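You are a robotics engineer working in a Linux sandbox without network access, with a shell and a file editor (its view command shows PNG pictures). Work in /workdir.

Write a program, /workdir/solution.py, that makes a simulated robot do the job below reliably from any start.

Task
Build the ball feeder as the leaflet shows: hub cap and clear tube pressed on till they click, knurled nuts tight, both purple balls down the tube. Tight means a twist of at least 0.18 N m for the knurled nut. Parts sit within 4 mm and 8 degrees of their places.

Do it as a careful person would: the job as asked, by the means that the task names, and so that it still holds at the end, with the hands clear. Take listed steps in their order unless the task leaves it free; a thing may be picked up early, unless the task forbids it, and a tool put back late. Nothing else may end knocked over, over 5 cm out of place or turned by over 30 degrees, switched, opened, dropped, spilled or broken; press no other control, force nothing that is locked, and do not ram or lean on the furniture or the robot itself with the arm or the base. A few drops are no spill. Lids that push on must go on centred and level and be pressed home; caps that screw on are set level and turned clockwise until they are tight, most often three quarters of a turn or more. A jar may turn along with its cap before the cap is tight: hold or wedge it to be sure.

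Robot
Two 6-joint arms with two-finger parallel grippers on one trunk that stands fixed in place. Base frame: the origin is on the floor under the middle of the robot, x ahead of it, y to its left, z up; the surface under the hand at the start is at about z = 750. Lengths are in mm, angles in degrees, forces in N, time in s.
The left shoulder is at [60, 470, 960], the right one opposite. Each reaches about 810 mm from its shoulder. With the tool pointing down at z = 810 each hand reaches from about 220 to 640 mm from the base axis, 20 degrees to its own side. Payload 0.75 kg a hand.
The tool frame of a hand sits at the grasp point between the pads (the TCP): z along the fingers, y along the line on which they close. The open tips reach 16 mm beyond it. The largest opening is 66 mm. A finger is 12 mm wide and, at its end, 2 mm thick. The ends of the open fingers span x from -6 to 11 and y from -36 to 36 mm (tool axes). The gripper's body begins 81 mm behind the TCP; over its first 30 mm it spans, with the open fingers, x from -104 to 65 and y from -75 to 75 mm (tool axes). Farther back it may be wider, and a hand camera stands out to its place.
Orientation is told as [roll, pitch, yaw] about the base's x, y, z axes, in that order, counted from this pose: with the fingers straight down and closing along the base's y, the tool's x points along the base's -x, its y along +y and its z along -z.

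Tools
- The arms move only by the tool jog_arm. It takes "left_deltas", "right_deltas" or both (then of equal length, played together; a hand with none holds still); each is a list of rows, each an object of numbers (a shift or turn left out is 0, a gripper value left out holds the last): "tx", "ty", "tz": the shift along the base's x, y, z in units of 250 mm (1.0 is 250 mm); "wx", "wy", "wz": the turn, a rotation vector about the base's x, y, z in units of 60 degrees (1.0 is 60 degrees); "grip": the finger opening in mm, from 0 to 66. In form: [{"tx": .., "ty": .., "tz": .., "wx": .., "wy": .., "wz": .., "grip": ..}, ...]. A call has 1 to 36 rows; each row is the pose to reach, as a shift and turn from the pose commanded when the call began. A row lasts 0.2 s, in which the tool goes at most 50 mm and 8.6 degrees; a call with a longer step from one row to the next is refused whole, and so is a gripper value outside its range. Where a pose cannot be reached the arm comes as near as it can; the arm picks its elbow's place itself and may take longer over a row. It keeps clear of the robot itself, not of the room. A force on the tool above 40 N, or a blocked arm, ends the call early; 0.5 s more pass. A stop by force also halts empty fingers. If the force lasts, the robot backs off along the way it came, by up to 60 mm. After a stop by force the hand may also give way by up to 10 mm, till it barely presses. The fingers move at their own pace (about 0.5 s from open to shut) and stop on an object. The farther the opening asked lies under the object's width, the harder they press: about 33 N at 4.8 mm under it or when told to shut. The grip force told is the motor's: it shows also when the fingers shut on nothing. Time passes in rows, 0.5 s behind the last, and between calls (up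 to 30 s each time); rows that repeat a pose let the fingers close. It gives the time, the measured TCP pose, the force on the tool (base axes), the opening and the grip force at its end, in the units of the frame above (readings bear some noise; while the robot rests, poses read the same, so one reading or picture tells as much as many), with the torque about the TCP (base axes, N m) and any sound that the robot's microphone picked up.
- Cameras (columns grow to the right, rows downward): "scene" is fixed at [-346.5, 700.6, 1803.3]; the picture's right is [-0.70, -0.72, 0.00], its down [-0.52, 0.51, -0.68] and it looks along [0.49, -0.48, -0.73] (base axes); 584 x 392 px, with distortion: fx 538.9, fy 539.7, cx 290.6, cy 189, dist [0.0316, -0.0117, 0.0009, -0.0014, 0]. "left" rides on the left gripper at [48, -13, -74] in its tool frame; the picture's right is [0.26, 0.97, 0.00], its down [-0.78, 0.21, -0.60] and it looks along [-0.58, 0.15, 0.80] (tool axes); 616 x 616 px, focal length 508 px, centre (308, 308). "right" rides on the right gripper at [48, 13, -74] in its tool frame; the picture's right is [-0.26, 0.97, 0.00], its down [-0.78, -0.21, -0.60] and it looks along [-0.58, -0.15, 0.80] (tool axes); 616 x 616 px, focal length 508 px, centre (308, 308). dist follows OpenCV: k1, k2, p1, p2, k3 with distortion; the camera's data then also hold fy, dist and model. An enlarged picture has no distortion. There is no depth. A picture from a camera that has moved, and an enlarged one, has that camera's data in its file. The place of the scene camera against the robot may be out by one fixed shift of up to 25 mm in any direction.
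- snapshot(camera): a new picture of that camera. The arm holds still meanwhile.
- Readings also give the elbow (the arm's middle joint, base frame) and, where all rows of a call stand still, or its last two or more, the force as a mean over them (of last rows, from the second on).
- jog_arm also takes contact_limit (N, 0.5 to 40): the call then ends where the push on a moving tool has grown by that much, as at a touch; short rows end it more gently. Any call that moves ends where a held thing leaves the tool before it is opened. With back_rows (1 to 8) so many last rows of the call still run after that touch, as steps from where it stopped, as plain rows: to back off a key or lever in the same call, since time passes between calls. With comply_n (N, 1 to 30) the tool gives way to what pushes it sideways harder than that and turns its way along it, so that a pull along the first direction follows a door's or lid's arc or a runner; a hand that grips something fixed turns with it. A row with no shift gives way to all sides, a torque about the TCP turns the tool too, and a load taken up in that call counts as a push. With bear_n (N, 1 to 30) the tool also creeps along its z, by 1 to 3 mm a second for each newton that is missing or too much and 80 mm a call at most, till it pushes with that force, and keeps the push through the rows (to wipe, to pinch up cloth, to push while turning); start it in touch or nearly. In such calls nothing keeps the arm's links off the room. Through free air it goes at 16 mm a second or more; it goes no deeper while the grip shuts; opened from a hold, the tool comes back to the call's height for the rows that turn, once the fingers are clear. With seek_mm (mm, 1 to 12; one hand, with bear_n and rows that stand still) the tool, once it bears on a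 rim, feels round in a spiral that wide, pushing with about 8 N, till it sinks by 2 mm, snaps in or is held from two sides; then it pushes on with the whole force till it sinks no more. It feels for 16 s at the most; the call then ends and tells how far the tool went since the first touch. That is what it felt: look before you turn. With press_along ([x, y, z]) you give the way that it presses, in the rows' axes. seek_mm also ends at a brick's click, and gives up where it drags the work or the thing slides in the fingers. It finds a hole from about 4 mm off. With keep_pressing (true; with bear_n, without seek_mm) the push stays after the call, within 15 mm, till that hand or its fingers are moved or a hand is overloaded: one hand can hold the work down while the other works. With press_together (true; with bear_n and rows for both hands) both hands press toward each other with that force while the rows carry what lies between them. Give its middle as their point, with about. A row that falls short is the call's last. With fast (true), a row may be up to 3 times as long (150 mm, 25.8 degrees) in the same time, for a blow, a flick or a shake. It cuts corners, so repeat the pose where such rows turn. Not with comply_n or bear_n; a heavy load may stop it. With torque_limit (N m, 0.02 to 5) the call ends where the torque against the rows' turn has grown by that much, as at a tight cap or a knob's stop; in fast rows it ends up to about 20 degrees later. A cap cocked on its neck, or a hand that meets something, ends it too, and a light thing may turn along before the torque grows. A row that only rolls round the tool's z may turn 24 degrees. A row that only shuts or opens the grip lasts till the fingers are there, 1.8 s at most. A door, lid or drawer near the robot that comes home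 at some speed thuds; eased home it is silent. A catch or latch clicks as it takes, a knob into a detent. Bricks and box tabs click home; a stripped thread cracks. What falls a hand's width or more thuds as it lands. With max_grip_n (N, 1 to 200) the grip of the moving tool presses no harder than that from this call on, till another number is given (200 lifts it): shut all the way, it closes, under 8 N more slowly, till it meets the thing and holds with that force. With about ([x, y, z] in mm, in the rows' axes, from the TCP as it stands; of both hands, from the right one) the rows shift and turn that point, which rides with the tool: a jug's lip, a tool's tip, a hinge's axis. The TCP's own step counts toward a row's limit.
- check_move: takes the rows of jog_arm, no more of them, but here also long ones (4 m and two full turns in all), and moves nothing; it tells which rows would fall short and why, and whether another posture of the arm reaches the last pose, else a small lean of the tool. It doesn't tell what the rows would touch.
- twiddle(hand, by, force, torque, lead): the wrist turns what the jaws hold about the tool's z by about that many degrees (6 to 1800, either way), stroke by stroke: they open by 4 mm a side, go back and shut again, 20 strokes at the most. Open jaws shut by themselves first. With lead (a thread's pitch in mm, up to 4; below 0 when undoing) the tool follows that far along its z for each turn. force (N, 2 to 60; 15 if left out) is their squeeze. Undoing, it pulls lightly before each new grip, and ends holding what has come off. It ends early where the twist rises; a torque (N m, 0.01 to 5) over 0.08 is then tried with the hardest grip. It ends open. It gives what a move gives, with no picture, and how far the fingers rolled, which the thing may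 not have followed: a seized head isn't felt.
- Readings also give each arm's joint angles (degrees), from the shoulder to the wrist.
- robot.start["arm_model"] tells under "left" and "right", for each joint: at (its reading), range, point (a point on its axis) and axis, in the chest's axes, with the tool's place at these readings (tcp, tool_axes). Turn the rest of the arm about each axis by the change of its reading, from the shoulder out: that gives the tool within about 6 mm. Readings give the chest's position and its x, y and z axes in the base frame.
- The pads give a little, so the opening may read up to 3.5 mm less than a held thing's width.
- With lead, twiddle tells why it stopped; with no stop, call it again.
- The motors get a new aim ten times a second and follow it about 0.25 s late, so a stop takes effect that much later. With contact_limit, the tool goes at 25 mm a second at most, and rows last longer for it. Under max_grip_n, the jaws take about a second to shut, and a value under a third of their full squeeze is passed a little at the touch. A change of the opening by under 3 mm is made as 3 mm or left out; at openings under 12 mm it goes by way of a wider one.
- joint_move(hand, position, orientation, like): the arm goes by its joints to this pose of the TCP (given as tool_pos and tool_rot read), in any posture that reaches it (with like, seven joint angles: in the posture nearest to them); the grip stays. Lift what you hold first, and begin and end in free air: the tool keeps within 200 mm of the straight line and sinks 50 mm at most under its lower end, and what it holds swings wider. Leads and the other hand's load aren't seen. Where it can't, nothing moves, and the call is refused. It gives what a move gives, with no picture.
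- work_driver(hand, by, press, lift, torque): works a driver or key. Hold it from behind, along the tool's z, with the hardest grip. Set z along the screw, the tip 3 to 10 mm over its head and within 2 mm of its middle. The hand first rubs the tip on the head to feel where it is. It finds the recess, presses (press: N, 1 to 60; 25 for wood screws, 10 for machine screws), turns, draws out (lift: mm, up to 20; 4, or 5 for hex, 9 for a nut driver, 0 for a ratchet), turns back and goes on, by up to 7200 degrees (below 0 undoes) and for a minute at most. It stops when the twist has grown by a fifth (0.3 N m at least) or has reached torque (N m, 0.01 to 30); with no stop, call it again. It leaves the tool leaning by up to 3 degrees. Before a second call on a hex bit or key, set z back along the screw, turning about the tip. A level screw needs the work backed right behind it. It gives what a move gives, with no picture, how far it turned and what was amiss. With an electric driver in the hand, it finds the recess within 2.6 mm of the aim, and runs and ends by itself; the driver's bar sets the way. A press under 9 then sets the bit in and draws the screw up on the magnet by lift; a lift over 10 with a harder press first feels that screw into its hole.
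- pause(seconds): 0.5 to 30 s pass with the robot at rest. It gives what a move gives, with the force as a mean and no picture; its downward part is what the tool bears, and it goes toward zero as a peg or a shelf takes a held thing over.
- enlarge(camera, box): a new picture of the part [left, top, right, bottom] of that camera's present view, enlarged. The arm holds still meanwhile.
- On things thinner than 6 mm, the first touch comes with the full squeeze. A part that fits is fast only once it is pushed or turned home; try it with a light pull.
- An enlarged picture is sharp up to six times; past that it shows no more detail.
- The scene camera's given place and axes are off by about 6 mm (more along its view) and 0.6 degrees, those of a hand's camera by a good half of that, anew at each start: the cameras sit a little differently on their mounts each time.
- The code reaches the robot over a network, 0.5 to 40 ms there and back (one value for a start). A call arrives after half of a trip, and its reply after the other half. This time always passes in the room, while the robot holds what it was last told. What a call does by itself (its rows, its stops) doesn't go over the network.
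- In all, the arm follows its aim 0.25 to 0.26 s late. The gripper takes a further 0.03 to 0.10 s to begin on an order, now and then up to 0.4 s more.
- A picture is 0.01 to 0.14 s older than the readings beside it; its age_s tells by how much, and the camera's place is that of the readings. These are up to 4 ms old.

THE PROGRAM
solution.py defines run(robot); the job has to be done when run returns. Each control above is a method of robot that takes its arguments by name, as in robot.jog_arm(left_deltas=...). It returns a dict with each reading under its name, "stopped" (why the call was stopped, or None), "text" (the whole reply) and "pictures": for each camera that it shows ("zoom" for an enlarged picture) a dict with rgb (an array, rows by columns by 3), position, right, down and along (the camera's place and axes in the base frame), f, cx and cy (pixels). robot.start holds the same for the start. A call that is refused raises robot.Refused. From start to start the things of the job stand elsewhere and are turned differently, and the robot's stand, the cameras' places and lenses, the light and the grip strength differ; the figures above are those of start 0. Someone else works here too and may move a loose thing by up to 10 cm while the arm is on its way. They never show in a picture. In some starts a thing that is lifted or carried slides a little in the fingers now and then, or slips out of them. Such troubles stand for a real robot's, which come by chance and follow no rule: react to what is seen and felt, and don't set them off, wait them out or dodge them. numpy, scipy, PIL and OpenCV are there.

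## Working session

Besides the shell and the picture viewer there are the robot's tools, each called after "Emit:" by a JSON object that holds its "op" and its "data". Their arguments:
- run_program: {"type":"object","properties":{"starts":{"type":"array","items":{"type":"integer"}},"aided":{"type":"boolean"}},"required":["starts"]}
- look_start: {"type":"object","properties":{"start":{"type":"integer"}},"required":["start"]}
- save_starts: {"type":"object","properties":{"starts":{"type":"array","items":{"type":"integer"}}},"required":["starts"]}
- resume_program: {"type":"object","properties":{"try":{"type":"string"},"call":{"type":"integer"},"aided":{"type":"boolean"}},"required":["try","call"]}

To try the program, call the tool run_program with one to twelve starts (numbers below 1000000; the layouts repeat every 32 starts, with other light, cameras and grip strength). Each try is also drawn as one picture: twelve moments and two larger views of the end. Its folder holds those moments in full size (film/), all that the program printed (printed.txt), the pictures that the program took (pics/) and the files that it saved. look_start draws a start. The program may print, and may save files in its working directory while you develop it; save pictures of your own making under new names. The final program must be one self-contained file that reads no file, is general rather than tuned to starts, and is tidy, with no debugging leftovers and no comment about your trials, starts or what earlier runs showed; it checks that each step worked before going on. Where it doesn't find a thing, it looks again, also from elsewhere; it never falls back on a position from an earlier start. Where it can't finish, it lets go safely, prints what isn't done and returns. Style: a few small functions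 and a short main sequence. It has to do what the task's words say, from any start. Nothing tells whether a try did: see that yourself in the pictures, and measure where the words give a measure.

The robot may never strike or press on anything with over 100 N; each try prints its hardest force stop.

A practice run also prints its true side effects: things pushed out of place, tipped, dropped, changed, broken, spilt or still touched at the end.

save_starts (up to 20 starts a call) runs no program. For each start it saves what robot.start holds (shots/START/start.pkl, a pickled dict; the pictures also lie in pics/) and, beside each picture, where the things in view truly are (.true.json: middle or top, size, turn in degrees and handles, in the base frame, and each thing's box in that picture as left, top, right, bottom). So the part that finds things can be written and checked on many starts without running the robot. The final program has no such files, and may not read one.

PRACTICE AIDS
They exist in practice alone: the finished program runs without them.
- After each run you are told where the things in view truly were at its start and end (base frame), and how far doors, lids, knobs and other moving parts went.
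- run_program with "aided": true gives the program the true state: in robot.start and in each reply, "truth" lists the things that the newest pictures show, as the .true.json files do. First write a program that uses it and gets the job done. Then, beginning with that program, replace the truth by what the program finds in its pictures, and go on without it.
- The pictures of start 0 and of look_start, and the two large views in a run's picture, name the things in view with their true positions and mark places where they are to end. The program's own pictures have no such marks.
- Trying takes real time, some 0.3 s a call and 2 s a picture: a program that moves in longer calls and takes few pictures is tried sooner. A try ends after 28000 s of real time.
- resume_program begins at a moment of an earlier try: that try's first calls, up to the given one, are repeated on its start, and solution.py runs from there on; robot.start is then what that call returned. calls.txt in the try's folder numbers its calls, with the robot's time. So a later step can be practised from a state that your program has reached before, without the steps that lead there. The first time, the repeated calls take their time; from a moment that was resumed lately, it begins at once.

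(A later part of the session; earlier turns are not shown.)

View /workdir/tmp/a.png

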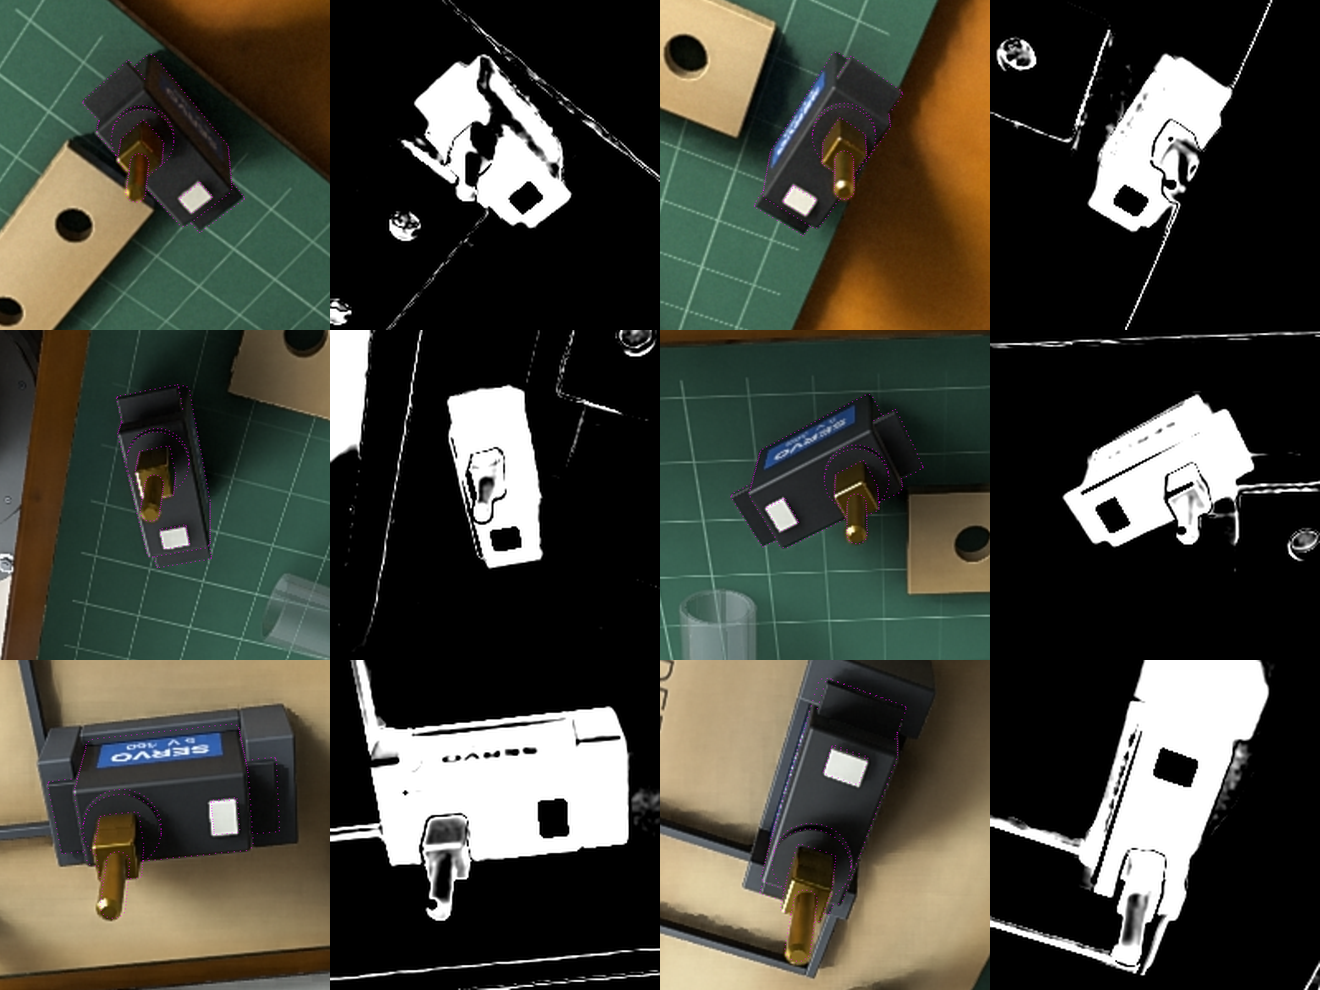

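```bash
cd /workdir; wc -l src/*.py; cat src/a_geometry.py src/b_models.py
```

```text
  163 src/a_geometry.py
  110 src/b_models.py
  240 src/c_view.py
  129 src/cc_find.py
  228 src/d_arm.py
  220 src/e_bench.py
  124 src/f_plan.py
  175 src/g_handle.py
   61 src/h_mount.py
   90 src/i_nut.py
   24 src/j_main.py
 1564 total
"""Builds the ball feeder as its leaflet shows.

Lengths are in mm, angles in degrees. Poses are 4x4 matrices in the bench frame: its origin is
on the mat under the middle of the feeder's base, and its axes run along the mat's grid.
The hand cameras calibrate each arm on that grid and find the parts by colour and outline.
"""
from itertools import product

import cv2
import numpy as np
from numpy.linalg import inv, norm
from scipy.optimize import least_squares
from scipy.spatial import ConvexHull
from scipy.spatial.transform import Rotation

cv2.setNumThreads(1)


class Trouble(Exception):
    """A step did not work out."""


# ---------------------------------------------------------------- poses and solids

def pose(shift=(0, 0, 0), turn=(0, 0, 0)):
    T = np.eye(4)
    T[:3, :3] = Rotation.from_rotvec(turn, degrees=True).as_matrix()
    T[:3, 3] = shift
    return T


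def spin(angle):
    return pose(turn=(0, 0, angle))


def above(T, height):
    return pose((0, 0, height)) @ T


def moved(T, step):
    """T shifted by step[:3] and turned about its own origin by step[3:]."""
    U = pose(T[:3, 3] + step[:3], step[3:])
    U[:3, :3] = U[:3, :3] @ T[:3, :3]
    return U


def offset(A, B):
    """The step that moves B onto A."""
    turn = Rotation.from_matrix(A[..., :3, :3] @ np.swapaxes(B[..., :3, :3], -1, -2))
    return np.concatenate([A[..., :3, 3] - B[..., :3, 3], turn.as_rotvec(degrees=True)], -1)


def carry(T, points):
    return np.asarray(points) @ T[:3, :3].T + T[:3, 3]


def unit(v):
    return v / norm(v, axis=-1, keepdims=True)


def dot(a, b):
    return (a * b).sum(-1)


def lean(T):
    """The angle between the z axis of T and the vertical."""
    return np.degrees(np.arccos(np.clip(T[..., 2, 2], -1, 1)))


class Solid:
    """A convex solid. Each row of edges is a point, its tangent and the two faces' normals."""

    def __init__(self, corners, pitch=1.5):
        corners = np.array(corners, float)
        hull = ConvexHull(corners)
        faces, edges = hull.equations, []
        for i, (triangle, neighbours) in enumerate(zip(hull.simplices, hull.neighbors)):
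            for k, j in enumerate(neighbours):
                if j > i and faces[i, :3] @ faces[j, :3] < .9999:
                    a, b = corners[np.delete(triangle, k)]
                    n = int(norm(b - a) / pitch) + 1
                    frame = np.r_[unit(b - a), faces[i, :3], faces[j, :3]]
                    edges += [np.r_[a + (b - a) * (m + .5) / n, frame] for m in range(n)]
        self.corners, self.edges = corners[hull.vertices], np.array(edges)
        self.faces = np.unique(faces.round(5), axis=0)
        self.triangles = corners[hull.simplices]
        self.low, self.high = corners.min(0), corners.max(0)


def box(x0, x1, y0, y1, z0, z1, bevel=0, pitch=1.5):
    low, high = np.array([x0, y0, z0]), np.array([x1, y1, z1])
    return Solid([np.where(side, high, low) - (2 * side - 1) * bevel * (1 - axis)
                  for side in map(np.array, np.ndindex(2, 2, 2)) for axis in np.eye(3)], pitch)


def lathe(profile, x=0, y=0, sides=24):
    angles = np.arange(sides) * 2 * np.pi / sides
    return Solid([(x + r * np.cos(a), y + r * np.sin(a), z) for r, z in profile for a in angles])


def hole(radius, z, x=0, y=0):
    """The edge points of a round hole in an upward face."""
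    a = np.linspace(0, 2 * np.pi, max(16, int(radius * 4)), endpoint=False)
    c, s, o = np.cos(a), np.sin(a), 0 * a
    return np.c_[x + radius * c, y + radius * s, z + o, -s, c, o, o, o, o + 1, o, o, o + 1]


class Shape:
    """A few solids and holes in the frame of one thing."""

    def __init__(self, solids, holes=()):
        self.solids = solids
        self.edges = np.vstack([s.edges for s in solids] + list(holes))
        self.is_hole = np.arange(len(self.edges)) >= sum(len(s.edges) for s in solids)
        self.corners = np.vstack([s.corners for s in solids])
        self.low, self.high = self.corners.min(0), self.corners.max(0)
        self.middle, self.radius = (self.low + self.high) / 2, norm(self.high - self.low) / 2

    def hides(self, eye, points, swell=-.15):
        """Which of the points lie behind the shape as seen from the eye."""
        hidden = np.zeros(len(points), bool)
        for solid in self.solids:
            normals, levels = solid.faces[:, :3], solid.faces[:, 3] - swell
            a, b = normals @ eye + levels, points @ normals.T + levels
            near = np.flatnonzero(~(b[:, a > 0] > 0).any(1))
            b = b[near]
            t = a / np.where(a == b, 1e-9, a - b)
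            enter = np.where(a > 0, t, 0).max(1)
            leave = np.where((a <= 0) & (b > 0), t, 1).min(1)
            hidden[near[enter < leave]] = True
        return hidden

    def outline(self, eye):
        """The edges that the eye sees: points, tangents, the silhouette's normals, and hole flags."""
        points, tangents, first, second = np.split(self.edges, 4, axis=1)
        sight = eye - points
        a, b = dot(sight, first) > 0, dot(sight, second) > 0
        crease = a & b & ((dot(first, second) < .5) | self.is_hole)
        keep = np.flatnonzero((a != b) | crease)
        keep = keep[~self.hides(eye, points[keep])]
        out = unit(np.cross(sight[keep], tangents[keep]))
        out *= (np.sign(dot(out, (first + second)[keep])) * (a != b)[keep])[:, None]
        return points[keep], tangents[keep], out, self.is_hole[keep]

    def distance(self, points, reach=30.):
        """How near the nearest point comes to the shape; reach if none comes that near."""
        points = points[((points > self.low - reach) & (points < self.high + reach)).all(1)]
        for solid in self.solids:
            near = points[((points > solid.low - reach) & (points < solid.high + reach)).all(1)]
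            if len(near):
                reach = min(reach, (near @ solid.faces[:, :3].T + solid.faces[:, 3]).max(1).min())
        return reach

    def skin(self, pitch):
        """Points spread over the whole surface."""
        points = []
        for a, b, c in np.vstack([s.triangles for s in self.solids]):
            n = int(max(norm(b - a), norm(c - a), norm(c - b)) / pitch * 1.5) + 1
            i, j = np.tril_indices(n + 1)
            points.append(a + np.outer(i - j, b - a) / n + np.outer(j, c - a) / n)
        points = np.vstack([self.corners] + points)
        return points[np.unique(np.floor(points / pitch), axis=0, return_index=True)[1]]


# ---------------------------------------------------------------- the kit and the gripper

POSTS = [(32, 62), (32, -62)]
MAT = np.array([(-175, -340), (75, 340)])
TABLE_LEVEL = -7
GRID = 20

SLAB = Shape([box(-62, 62, -80, 80, 0, 18, .5)])
BASE = Shape(
    [*SLAB.solids, box(-14, 14, 30.6, 41.7, 18, 43.5, .3), box(-14, 14, -19, -10.6, 18, 43.5, .3),
     box(-14, -10.7, -10.6, 30.6, 18, 25.5), box(10.7, 14, -10.6, 30.6, 18, 25.5),
     box(-58.5, 14.6, -54, -51.4, 18, 21), box(-58.5, 14.6, -22.8, -20.2, 18, 21),
     box(-58.5, -55.9, -54, -20.2, 18, 21), box(12, 14.6, -54, -20.2, 18, 21)]
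    + [lathe([(8, 18), (8, 51)], *post) for post in POSTS]
    + [lathe([(3, 51), (3, 97.8), (1.8, 99)], *post, 16) for post in POSTS])
SERVO = Shape([box(-20, 20, -10, 10, 0, 36, 1), box(-27, 27, -9, 9, 26, 28.5, .2),
               lathe([(9, 36), (9, 39)], 10), box(5.5, 14.5, -4.5, 4.5, 39, 55, .4),
               lathe([(2.5, 55), (2.5, 74.8), (1.3, 76)], 10, 0, 16),
               box(-17, -11, -4, 4, 36, 37.4)])
CHUTE = Shape([Solid([(x, y, z) for x in xs for y, z in ((-33, 0), (33, 0), (-33, a), (33, b))])
               for xs, a, b in (((-13.5, -10.7), 16, 28), ((10.7, 13.5), 16, 28),
                                ((-10.7, 10.7), 5, 18.7))])
SHELF = Shape([box(-72, 72, -20, 20, 0, 5, .3)], [hole(3.6, 5, x) for x in (-62, 62)])
WHEEL = Shape([lathe([(46, 0), (46, 18)], sides=64), lathe([(9.5, 18), (9.5, 29.2), (8.7, 30)])],
              [hole(3, 30)] + [hole(10.5, 18, *c) for c in ((32, 0), (0, 32), (-32, 0), (0, -32))])
CAP = Shape([lathe([(9, 0), (9, 12), (7, 14)])])
BRIDGE = Shape([box(-72, 72, -17, 17, 20.5, 27.5, .3),
                lathe([(16.5, 27.5), (16.5, 34.3), (15.8, 35)], sides=32)]
               + [lathe([(8, 0), (8, 20.5)], x) for x in (-62, 62)],
               [hole(13.5, 35), hole(3.55, 27.5, -62), hole(3.55, 27.5, 62)])
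NUT = Shape([lathe([(13, 5), (13, 13.2), (12.2, 14)], sides=32), lathe([(5.4, 0), (5.4, 5)])],
            [hole(3.3, 14)])
TUBE = Shape([lathe([(13, 0), (13, 52)], sides=32)])
BALL = Shape([lathe([(9.5 * np.sin(a), 9.5 - 9.5 * np.cos(a)) for a in np.linspace(.1, 3.04, 11)])])
# What is fixed to the work board (the ball tray, the shelf's two rests) and the leaflet behind it.
FITTINGS = Shape([box(-130, -94, 208, 297, 0, 8, pitch=99)]
                 + [box(10, 60, y - 4, y + 4, 0, 8, pitch=99) for y in (-255, -185)]
                 + [Solid([(x, y, z) for y in (-245, 185)
                           for x, z in ((82, -7), (278, 262), (330, -7))], 99)])

FINGERS_DOWN = np.diag([-1., 1, -1, 1])
PAD = np.array([3.3, 0, 12])
FINGER_TIP = [(-1.65, 0, 16.1), (8.33, 0, 16.1), (-1.65, 1.9, 16.1), (8.33, 1.9, 16.1),
              (-17.2, 4.25, -28), (19, 4.25, -28), (-20, 21.3, -28), (17.1, 21.3, -28)]
FINGER_ROOT = FINGER_TIP[4:] + [(x, y, z) for x in (-28, 28) for y in (6, 28) for z in (-46, -74)]


def finger(side, corners):
    return Solid(np.array(corners) * (1, side, 1), 1.)


FINGERS = {side: Shape([finger(side, FINGER_TIP), finger(side, FINGER_ROOT)]) for side in (-1, 1)}
FINGER_SKIN = {side: shape.skin(3) for side, shape in FINGERS.items()}
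PALM = Shape([box(*size, pitch=99) for size in (
    (-22, 30, -75, 75, -101, -74), (30, 66, -25, 25, -96, -71), (-112, -20, -25, 25, -140, -96),
    (-40, 40, -40, 40, -240, -101))])
PALM_SKIN = PALM.skin(9)
HAND_POINTS = np.vstack([PALM.corners] + [(FINGERS[1].skin(18) + (0, 33, 0)) * (1, k, 1) for k in (-1, 1)])


def hand_skin(gap):
    """Points on the gripper's fingers, in the tool frame."""
    return np.vstack([FINGER_SKIN[side] + (0, side * gap / 2, 0) for side in (-1, 1)])



def spins(step):
    return np.array([spin(angle) for angle in range(0, 360, step)])


class Kind:
    """One sort of part: its looks, the turns that leave it alike, its ways to lie and to be gripped.

    A grip is a point for the pads, the yaws of the closing line in the part's frame, and a width.
    """

    def __init__(self, name, shape, colour, symmetry, grips, rolls=(0,), marks=(), stands=()):
        self.name, self.shape, self.colour, self.symmetry = name, shape, colour, symmetry
        self.skin, self.round, self.marks = shape.skin(4), len(symmetry) > 4, marks
        self.postures = [pose(turn=(roll, 0, 0)) for roll in rolls]
        self.chances = [1] + [.93] * (len(rolls) - 1)
        self.stands = [np.eye(4)] + [pose(turn=(roll, 0, 0)) for roll in stands]
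        grips = [(pose(point) @ hand_pose(yaw, tilt) @ pose(-PAD), width, cost)
                 for point, yaws, width, cost in grips for yaw in yaws for tilt in range(-180, 180, 5)]
        self.grips, self.widths, self.grip_costs = map(np.array, zip(*grips))


def hand_pose(yaw, tilt=0):
    """Fingers down, the camera looking toward yaw; a tilt points the fingers that way too."""
    return spin(yaw) @ pose(turn=(0, -tilt, 0)) @ FINGERS_DOWN


ROUND = spins(10)
END_FOR_END = pose((0, 0, 52), (180, 0, 0))
KINDS = {kind.name: kind for kind in [
    Kind("wheel", WHEEL, "yellow", spins(90), [((0, 0, 26), range(0, 90, 10), 19, 0)]),
    Kind("servo", SERVO, "black", spins(360),
         [((x, 0, 29), (0, 180), 20, 0) for x in (0, 8)] + [((10, 0, 48), (0, 90, 180, 270), 9, 1)],
         (0, 90, -90), [("white", (-14, 0, 37.4)), ("brass", (10, 0, 50))]),
    Kind("chute", CHUTE, "red", spins(360), [((0, y, 13), (90, 270), 27, -y / 20) for y in (0, -12)]),
    Kind("shelf", SHELF, "white", spins(180),
         [((x, 0, 2.5), (0,), 40, abs(x) / 40) for x in (-50, -20, 0, 20, 50)]),
    Kind("bridge", BRIDGE, "blue", spins(180),
         [((x, 0, 25.5), (0,), 34, abs(x) / 40) for x in (-45, -25, 0, 25, 45)]),
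    Kind("cap", CAP, "red", ROUND, [((0, 0, 9), (0,), 18, 0)], (0, 40, 90, 180)),
    Kind("nut", NUT, "brass", ROUND, [((0, 0, 10), (0,), 26, 0)]),
    Kind("ball", BALL, "purple", ROUND, [((0, 0, 9.5), (0,), 19, 0)]),
    Kind("tube", TUBE, "haze", np.r_[ROUND, END_FOR_END @ ROUND],
         [((0, 0, z), (0,), 26, 0) for z in (30, 40)], (90, 0), stands=(90,))]}
```

```bash
cd /workdir; cat src/c_view.py src/cc_find.py
```

```text
# ---------------------------------------------------------------- pictures

MAT_COLOUR = np.array([-.45, 0, -.15])
# Bounds on log(red / green), log(blue / green) and log(brightness / the mat's brightness).
COLOURS = {
    "wood": [(.04, .33, -.6, -.14, -.2, 9)],
    "red": [(.6, 9, -.5, .3, -9, 9)],
    "white": [(-.15, .12, -.14, .15, .4, 9)],
    "yellow": [(-.05, .3, -9, -.7, -.7, 9)],
    "blue": [(-9, -.2, .25, 9, -9, 9)],
    "brass": [(-.35, .36, -9, -.6, -9, 9)],
    "purple": [(.12, 9, .35, 9, -9, 9)],
    "grey": [(-.25, .4, -.55, .3, -9, .25)],
    "haze": [(-.27, .3, -.5, .15, -.4, 9)],
    "black": [(-.25, .25, -.13, .3, -9, -.1), (-9, .1, .2, 9, -9, 9), (-.3, .36, -9, -.45, -9, 9),
              (-.33, .25, -.3, .3, -9, -.7)],
}


def blur(image, sigma):
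    return cv2.GaussianBlur(image.astype(np.float32), (0, 0), sigma)


def sample(image, uv, border=cv2.BORDER_REPLICATE):
    flat = uv.astype(np.float32).reshape(-1, uv.shape[-2], 2)
    values = cv2.remap(image, flat, None, cv2.INTER_LINEAR, borderMode=border)
    return values.reshape(uv.shape[:-1] + image.shape[2:])


class View:
    """One picture of a hand camera, the camera's pose T, and the shapes that ride in front of it."""

    def __init__(self, picture, mat_tone=None):
        self.rgb, self.f = np.asarray(picture["rgb"]), picture["f"]
        self.centre = np.array([picture["cx"], picture["cy"]]) - .5
        self.size = np.array(self.rgb.shape[1::-1])
        self.given = pose(picture["position"])
        axes = np.array([picture["right"], picture["down"], picture["along"]]).T
        self.given[:3, :3] = Rotation.from_matrix(axes).as_matrix()
        self.T, self.fingers = np.eye(4), []
        r, g, b = cv2.split(blur(self.rgb, 2) + 3)
        self.mat = (g > 1.2 * r) & (g > 1.02 * b) & (b > .85 * r) & (g > 18)
        self.tones = blur(np.sqrt(self.rgb + 8.), .7)
        self.mat_tone, self.masks = mat_tone, {}
        if mat_tone is None or self.mat.mean() > .1:
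            greens = self.rgb[self.mat] if self.mat.any() else self.rgb[0]
            self.mat_tone = np.log(np.median(greens, axis=0) + 4)

    @property
    def eye(self):
        return self.T[:3, 3]

    def project(self, points):
        c = (points - self.eye) @ self.T[:3, :3]
        return c[..., :2] / np.maximum(c[..., 2:], 1) * self.f + self.centre

    def rays(self, uv):
        return np.c_[(uv - self.centre) / self.f, np.ones(len(uv))]

    def ground(self, uv, level=0):
        d = self.rays(uv) @ self.T[:3, :3].T
        return self.eye + d * (level - self.eye[2]) / np.minimum(d[:, 2:], -.01)

    def shows(self, points, others=(), margin=-.15):
        """Which points are in the picture and not behind a finger or one of the other shapes."""
        uv = self.project(points)
        seen = ((uv > 4) & (uv < self.size - 5)).all(1)
        for shape, T in [(s, self.T @ T) for s, T in self.fingers] + list(others):
            back = inv(T)
            swell = max(margin, .8) if shape in FINGERS.values() else margin
            seen[seen] = ~shape.hides(carry(back, self.eye), carry(back, points[seen]), swell)
        return seen

    def unhidden(self):
        """For every third pixel, whether it looks past the fingers."""
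        if "fingers" not in self.masks:
            uv = np.stack(np.meshgrid(*[np.arange(1., n, 3) for n in self.size]), -1)
            far = carry(self.T, 200 * self.rays(uv.reshape(-1, 2)))
            self.masks["fingers"] = self.shows(far).reshape(uv.shape[:2])
        return self.masks["fingers"]

    def mask(self, colour):
        """How well each pixel has the colour, from 0 to 255."""
        if colour not in self.masks:
            shift = (MAT_COLOUR - self.mat_tone).astype(np.float32)
            r, g, b = cv2.split(np.log(blur(self.rgb, 1) + 4) + shift)
            features = r - g, b - g, np.maximum(np.maximum(r, g), b)
            depth = np.max([np.min([np.minimum(x - low, high - x) for x, low, high in
                                    zip(features, bounds[::2], bounds[1::2])], 0)
                            for bounds in COLOURS[colour]], 0)
            self.masks[colour] = (np.clip(.5 + depth / .1, 0, 1) * 255).astype(np.uint8)
        return self.masks[colour]

    def contrast(self, shape, T, colour, shifts, others=(), band=2.):
        """For each shift of the shape, the sum over its silhouette of colour inside less outside."""
        points, _, normals, silhouette, _ = self.outline(shape, T, others)
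        stride = len(points) // 250 + 1
        points, normals = points[silhouette][::stride], normals[silhouette][::stride]
        if not len(points):
            return np.zeros(len(shifts)), 0
        uv = self.project(points + shifts[:, None])
        step = normals * band * self.f / norm(points - self.eye, axis=1)[:, None]
        inside, outside = (sample(self.mask(colour), uv + k * step) / 255 for k in (-1, 1))
        return (inside - outside).sum(1) * stride, len(points) * stride

    def outline(self, shape, T, others=()):
        """Visible edge points, their pixels and normals, and which are silhouette, or that or a hole."""
        points, tangents, out, holes = shape.outline(carry(inv(T), self.eye))
        points, tangents, out = carry(T, points), tangents @ T[:3, :3].T, out @ T[:3, :3].T
        seen = self.shows(points, others)
        points, tangents, out = points[seen], tangents[seen], out[seen]
        uv = self.project(points)
        normals = unit(self.project(points + .1 * tangents) - uv + 1e-9)[:, ::-1] * (-1, 1)
        normals[dot(self.project(points + out) - uv, normals) < 0] *= -1
        return points, uv, normals, out.any(1), out.any(1) | holes[seen]

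    def find_edges(self, uv, normals, width):
        """How far along each normal the best edge lies within the width, and how strong it is."""
        steps = np.arange(-width - 1, width + 1.1, .5)
        across = uv[:, None] + steps[:, None] * normals[:, None]
        along = normals[:, None, ::-1] * (1.5, -1.5)
        profile = sum(sample(self.tones, across + k * along) for k in (-1, 0, 1)) / 3
        slope, steps = norm(profile[:, 2:] - profile[:, :-2], axis=2), steps[2:-2]
        left, mid, right = slope[:, :-2], slope[:, 1:-1], slope[:, 2:]
        peaks = mid * (mid >= right) * (mid > left)
        best = np.arange(len(uv)), np.argmax(peaks * np.exp(-(steps / width) ** 2), 1)
        bend = np.minimum(left[best] - 2 * mid[best] + right[best], -1e-6)
        return steps[best[1]] + np.clip(.25 * (left[best] - right[best]) / bend, -.5, .5), peaks[best]

    def grid_lines(self):
        """Points on the mat's lines, their normals, and the number of the piece of line each is on."""
        zoom = min(self.f / 500, 2) ** .7
        s = 1.1 * zoom
        x = np.arange(-int(4 * s), int(4 * s) + 1, dtype=np.float32)
        g0 = np.exp(-x * x / 2 / s ** 2)
        g0 /= g0.sum()
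        g1, g2 = x * g0 / s ** 2, (x * x / s ** 2 - 1) * g0 / s ** 2
        g2 -= g0 * g2.sum()
        light = np.log(self.rgb.mean(2, dtype=np.float32) + 12)
        gx, gy, xx, yy, xy = (cv2.sepFilter2D(light, -1, a, b) for a, b in
                              ((g1, g0), (g0, g1), (g2, g0), (g0, g2), (g1, g1)))
        ridge = np.maximum(np.hypot((xx - yy) / 2, xy) - (xx + yy) / 2, 1e-6)
        a, b = blur((yy - xx) * ridge, 2.5 * zoom), blur(-2 * xy * ridge, 2.5 * zoom)
        angle = np.arctan2(b, a) / 2
        shift = (gx * np.cos(angle) + gy * np.sin(angle)) / ridge
        on = (cv2.erode(self.mat.astype(np.uint8), np.ones((5, 5))) > 0) & (ridge * s * s > .02)
        on &= (np.abs(shift) < .6) & (np.hypot(a, b) > .6 * blur(ridge ** 2, 2.5 * zoom))
        on[:3] = on[-3:] = on[:, :3] = on[:, -3:] = False
        pieces = cv2.connectedComponents(on.astype(np.uint8))[1][on]
        normals = np.c_[np.cos(angle[on]), np.sin(angle[on])]
        uv = np.argwhere(on)[:, ::-1] + normals * shift[on][:, None]
        long = np.bincount(pieces)[pieces] >= 6
        return uv[long], normals[long], pieces[long]


def line_axes(view, T, uv, normals):
    """For each line point, the axis that stays constant along it, and whether it runs with the grid."""
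    planes = unit(np.cross(view.rays(uv), np.c_[normals[:, ::-1] * (-1, 1), 0 * uv[:, 0]]))
    slant = np.abs(planes @ T[:3, :3].T)[:, :2]
    return slant.argmax(1), slant.min(1) < .07


def rough_camera(view, lines):
    """The camera's pose from the grid alone, up to whole grid steps, starting some degrees off."""
    uv, normals, pieces = lines
    rays, T = view.rays(uv), view.T.copy()
    numbers, counts = np.unique(pieces, return_counts=True)
    planes = np.array([np.linalg.svd(rays[pieces == n], full_matrices=False)[2][2] for n in numbers])
    for scale in (.15, .1, .07, .05, .03, .02, .01, .01, .005):
        turned = planes @ T[:3, :3].T
        axes = np.eye(3)[np.abs(turned[:, :2]).argmin(1)]
        error, J = dot(turned, axes), np.cross(turned, axes)
        JW = J.T * np.minimum(counts, 40) ** 2 / (1 + (error / scale) ** 2) ** 2
        T = moved(T, np.r_[0, 0, 0, -np.degrees(np.linalg.solve(JW @ J + np.eye(3), JW @ error))])
    axis, straight = line_axes(view, T, uv, normals)
    d = rays @ T[:3, :3].T
    slope = -d[np.arange(len(d)), axis] / d[:, 2]
    weight = straight * (d[:, 2] / norm(d, axis=1)) ** 2
    heights = T[2, 3] + np.arange(-60, 60, .5)
    waves = np.array([np.exp(2j * np.pi / GRID * np.outer(heights, slope[axis == k])) @ weight[axis == k]
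                      for k in (0, 1)])
    best = np.abs(waves).sum(0).argmax()
    phase = -np.angle(waves[:, best]) * GRID / 2 / np.pi
    T[:3, 3] = np.r_[phase + np.round((T[:2, 3] - phase) / GRID) * GRID, heights[best]]
    return T


def fix_camera(view, lines, guess, doubt):
    """The camera's pose on the grid near the guess, with its information matrix; None if unclear."""
    uv, normals, _ = lines
    axis, straight = line_axes(view, guess, uv, normals)
    rays, axis, T = view.rays(uv[straight]), axis[straight], guess
    if len(rays) < 150:
        return None
    each, prior = np.arange(len(rays)), np.diag(np.repeat(doubt, 3) ** -2.)
    for scale in (4, 3, 2, 1.5, 1, .7, .5, .4):
        d = rays @ T[:3, :3].T
        reach = T[2, 3] / np.maximum(-d[:, 2], .05)
        error = (T[axis, 3] + reach * d[each, axis] + GRID / 2) % GRID - GRID / 2
        slope = np.eye(3)[axis]
        slope[:, 2] = d[each, axis] / np.maximum(-d[:, 2], .05)
        pixel = reach * norm(slope, axis=1) / view.f
        miss = error / np.maximum(1, 1.5 * pixel)
        J = np.c_[slope, np.radians(np.cross(d * reach[:, None], slope))]
        JW = J.T * np.minimum(pixel, .3 / pixel) / (1 + (miss / scale) ** 2) ** 2
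        T = moved(T, -np.linalg.solve(JW @ J + prior, JW @ error + prior @ offset(T, guess)))
    return (T, JW @ J) if np.mean(np.abs(miss) < .7) > .65 else None


def fit(views, shape, guess, doubt, widths=(3, 2, 1.5, 1, .7), others=(), pivot=None, riders=()):
    """Fits the shape's edges to the views. Gives the pose, and the share of its outline that was met.

    The doubts say how far it may have shifted and turned about the pivot; the widths (mm) how far
    edges are sought. Riders are further shapes, posed in its frame.
    """
    first = frame = pose(carry(guess, shape.middle) if pivot is None else pivot)
    T, prior, met = guess, np.diag(np.array(doubt, float) ** -2), np.zeros(1)
    for width in widths:
        H, b, met = prior.copy(), -prior @ offset(frame, first), [np.zeros(1)]
        group = [(shape, T)] + [(rider, T @ U) for rider, U in riders]
        for view, k in product(views, range(len(group))):
            points, uv, normals, _, bold = view.outline(*group[k], [*others, *group[:k], *group[k + 1:]])
            if len(points) < 5:
                continue
            depth = (points - view.eye) @ view.T[:3, 2]
            pixel = np.median(depth) / view.f
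            span = np.clip(round(width / pixel), 2, 24)
            error, strength = view.find_edges(uv, normals, span)
            slope = np.c_[normals, -dot(normals, uv - view.centre) / view.f] @ view.T[:3, :3].T
            slope *= view.f / depth[:, None]
            J = np.c_[slope, np.radians(np.cross(points - frame[:3, 3], slope))]
            weight = np.clip(strength / .35, 0, 1) ** 2 / (1 + (3 * error / span) ** 2) ** 2
            JW = J.T * weight * np.where(bold, 1, .5) / (1 + (.25 / pixel) ** 2)
            H, b = H + JW @ J, b + JW @ error
            met.append(((np.abs(error) < max(1, .35 / pixel)) & (strength > .15))[bold])
        frame = moved(frame, np.linalg.solve(H, b))
        T = frame @ inv(first) @ guess
    return T, np.concatenate(met).mean()



# ---------------------------------------------------------------- finding the parts

WORK_AREA = np.array([(-192, -440), (105, 500)])


def floor_under(points):
    """The height of the mat or the table under each point."""
    on_mat = ((points[..., :2] > MAT[0]) & (points[..., :2] < MAT[1])).all(-1)
    return np.where(on_mat, 0, TABLE_LEVEL)


def resting(shape, turn, spot):
    """The pose of the shape, turned so, with its middle over the spot and lying on the bench."""
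    T = pose(np.r_[spot[:2], 0]) @ turn @ pose(-shape.middle)
    return above(T, floor_under(np.asarray(spot)) - carry(T, shape.corners)[:, 2].min())


def patch(reach, step, heights=(0,)):
    """Shifts that cover a square."""
    steps = np.arange(-reach, reach + .01, step)
    return np.array([(x, y, z) for x in steps for y in steps for z in heights])


def best_views(views, shape, T, others, count):
    """The views that show most of the shape, and show it largest."""
    points = carry(T, shape.corners[::len(shape.corners) // 24 + 1])
    worth = [view.shows(points, others).mean() ** 3 / norm(points[0] - view.eye) for view in views]
    return [views[i] for i in np.argsort(worth)[::-1][:count] if worth[i] >= .05 * max(worth)]


def climb(views, kind, T, others, steps=(3, 2.5, 2, 1.5)):
    """Shifts and turns the pose so that its silhouette parts the kind's colour from the rest."""
    turning = not kind.round or 10 < lean(T) < 170
    for step in steps:
        middle, options = carry(T, kind.shape.middle), []
        shifts = patch(2 * step, step * 2 / 3, np.arange(-2, 3) * step * .8)
        for angle in np.array([0, -1, 1] if turning else [0]) * 60 * step / kind.shape.radius:
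            U = pose(middle) @ spin(angle) @ pose(-middle) @ T
            worth = agreement(views, kind, U, others, shifts, step) - .003 * np.abs(shifts[:, 2])
            options.append((worth.max(), pose(shifts[worth.argmax()]) @ U))
        T = max(options, key=lambda option: option[0])[1]
    return T


def agreement(views, kind, T, others, shifts=np.zeros((1, 3)), band=2.):
    """Up to 1 for each shift: how well the silhouette has the colour inside and none outside."""
    sums = [view.contrast(kind.shape, T, kind.colour, shifts, others, band) for view in views]
    return sum(total for total, _ in sums) / (sum(count for _, count in sums) + kind.shape.radius)


def polish(views, kind, T, others, doubt=(5, 5, 4, 6, 6, 8), widths=(3, 2, 1.5, 1, .7), pivot=None):
    """Fits the edges; the score is high when colours and edges all agree with the pose."""
    T, met = fit(views, kind.shape, T, doubt, widths, others, pivot)
    return np.sqrt(met * max(agreement(views, kind, T, others)[0], 0)), T


class Search:
    """Looks for one kind of part in some views, among other things that are known."""

    def __init__(self, views, kind, others):
        self.views, self.kind, self.others = views, kind, others
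        self.votes = {view: self.vote(view) for view in views}
        inward = kind.shape.middle - kind.skin
        self.points = (kind.skin + unit(inward + 1e-6))[::len(kind.skin) // 120 + 1]

    def vote(self, view):
        """For every third pixel 1 if it has the colour, -1 if not, 0 if it shows something known."""
        mask = cv2.morphologyEx(view.mask(self.kind.colour), cv2.MORPH_OPEN, np.ones((3, 3)))
        votes = (mask[1::3, 1::3] / np.float32(127.5) - 1) * view.unhidden()
        uv = np.argwhere(votes > 0)[:, ::-1] * 3. + 1
        level = 0 if self.kind.colour in ("haze", "black", "brass") else 12
        votes[votes > 0] *= view.shows(view.ground(uv, level), self.others, 2)
        return votes

    def support(self, views, points):
        """From -1 to 1: how much the views agree that these groups of points have the colour."""
        votes = np.array([sample(self.votes[view], (view.project(points) - 1) / 3, cv2.BORDER_CONSTANT)
                          for view in views])
        return votes.sum((0, -1)) / (np.abs(votes).sum((0, -1)) + .3 * points.shape[-2])

    def spots(self):
        """The middles of the patches on the bench that have the colour and a fitting size."""
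        size = np.sort(self.kind.shape.high - self.kind.shape.low)
        x, y = np.meshgrid(*[np.arange(low, high, 4.) for low, high in WORK_AREA.T])
        points = np.stack([x, y, 0 * x], -1)
        points[..., 2] = floor_under(points) + .6 * size[0]
        agreed = blur(self.support(self.views, points.reshape(-1, 1, 3)).reshape(x.shape), 1) > .15
        count, labels = cv2.connectedComponents(agreed.astype(np.uint8))
        patches = sorted((points[labels == k] for k in range(1, count)), key=len, reverse=True)
        return [p.mean(0) for p in patches if .15 < 16 * len(p) / size[1] / size[2] < 3][:6]

    def guesses(self, views, posture, spot):
        """The likeliest few poses in this posture near the spot."""
        kind, upright = self.kind, abs(posture[2, 2]) > .99
        shifts = patch(9 + kind.shape.radius // 8 * 3, 3)
        poses = [resting(kind.shape, spin(yaw) @ posture, spot)
                 for yaw in range(0, 360 // len(kind.symmetry) if upright else 360, 10)]
        worth = np.array([self.support(views, carry(T, self.points) + shifts[:, None]) for T in poses])
        best = worth.max(1)
        peaks = [i for i in np.argsort(-best) if best[i] >= max(best[i - 1], best[(i + 1) % len(best)])]
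        return [climb(views, kind, pose(shifts[worth[i].argmax()]) @ poses[i], self.others)
                for i in (range(len(poses)) if len(poses) < 10 else peaks[:3]) if best[i] > best.max() - .25]

    def examine(self, spot):
        """The best score and pose of such a part near the spot."""
        kind, shape, results = self.kind, self.kind.shape, [(0, None)]
        views = best_views(self.views, shape, resting(shape, np.eye(4), spot), self.others, 4)
        for posture, chance in zip(kind.postures, kind.chances):
            for T in self.guesses(views, posture, spot):
                score, T = polish(views, kind, T, self.others)
                body = carry(T, (kind.skin + shape.middle) / 2)
                if all(other.distance(carry(inv(U), body), 1) > -2 for other, U in self.others):
                    results.append((score * chance * marked(views, kind, T), T))
        return max(results, key=lambda result: result[0])

    def finds(self):
        """Scores and poses of all that looks like such a part, the best first."""
        results = [self.examine(spot) for spot in self.spots()]
        return sorted((result for result in results if result[0] > 0), key=lambda result: -result[0])


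def marked(views, kind, T):
    """Near 1 if the spots of other colours that the kind bears are where the pose puts them."""
    seen = [sample(view.mask(colour), view.project(carry(T, [point])))[0] / 255
            for view in views for colour, point in kind.marks
            if view.shows(carry(T, [point]))[0]]
    return .7 + .45 * np.mean(seen) if seen else 1
```

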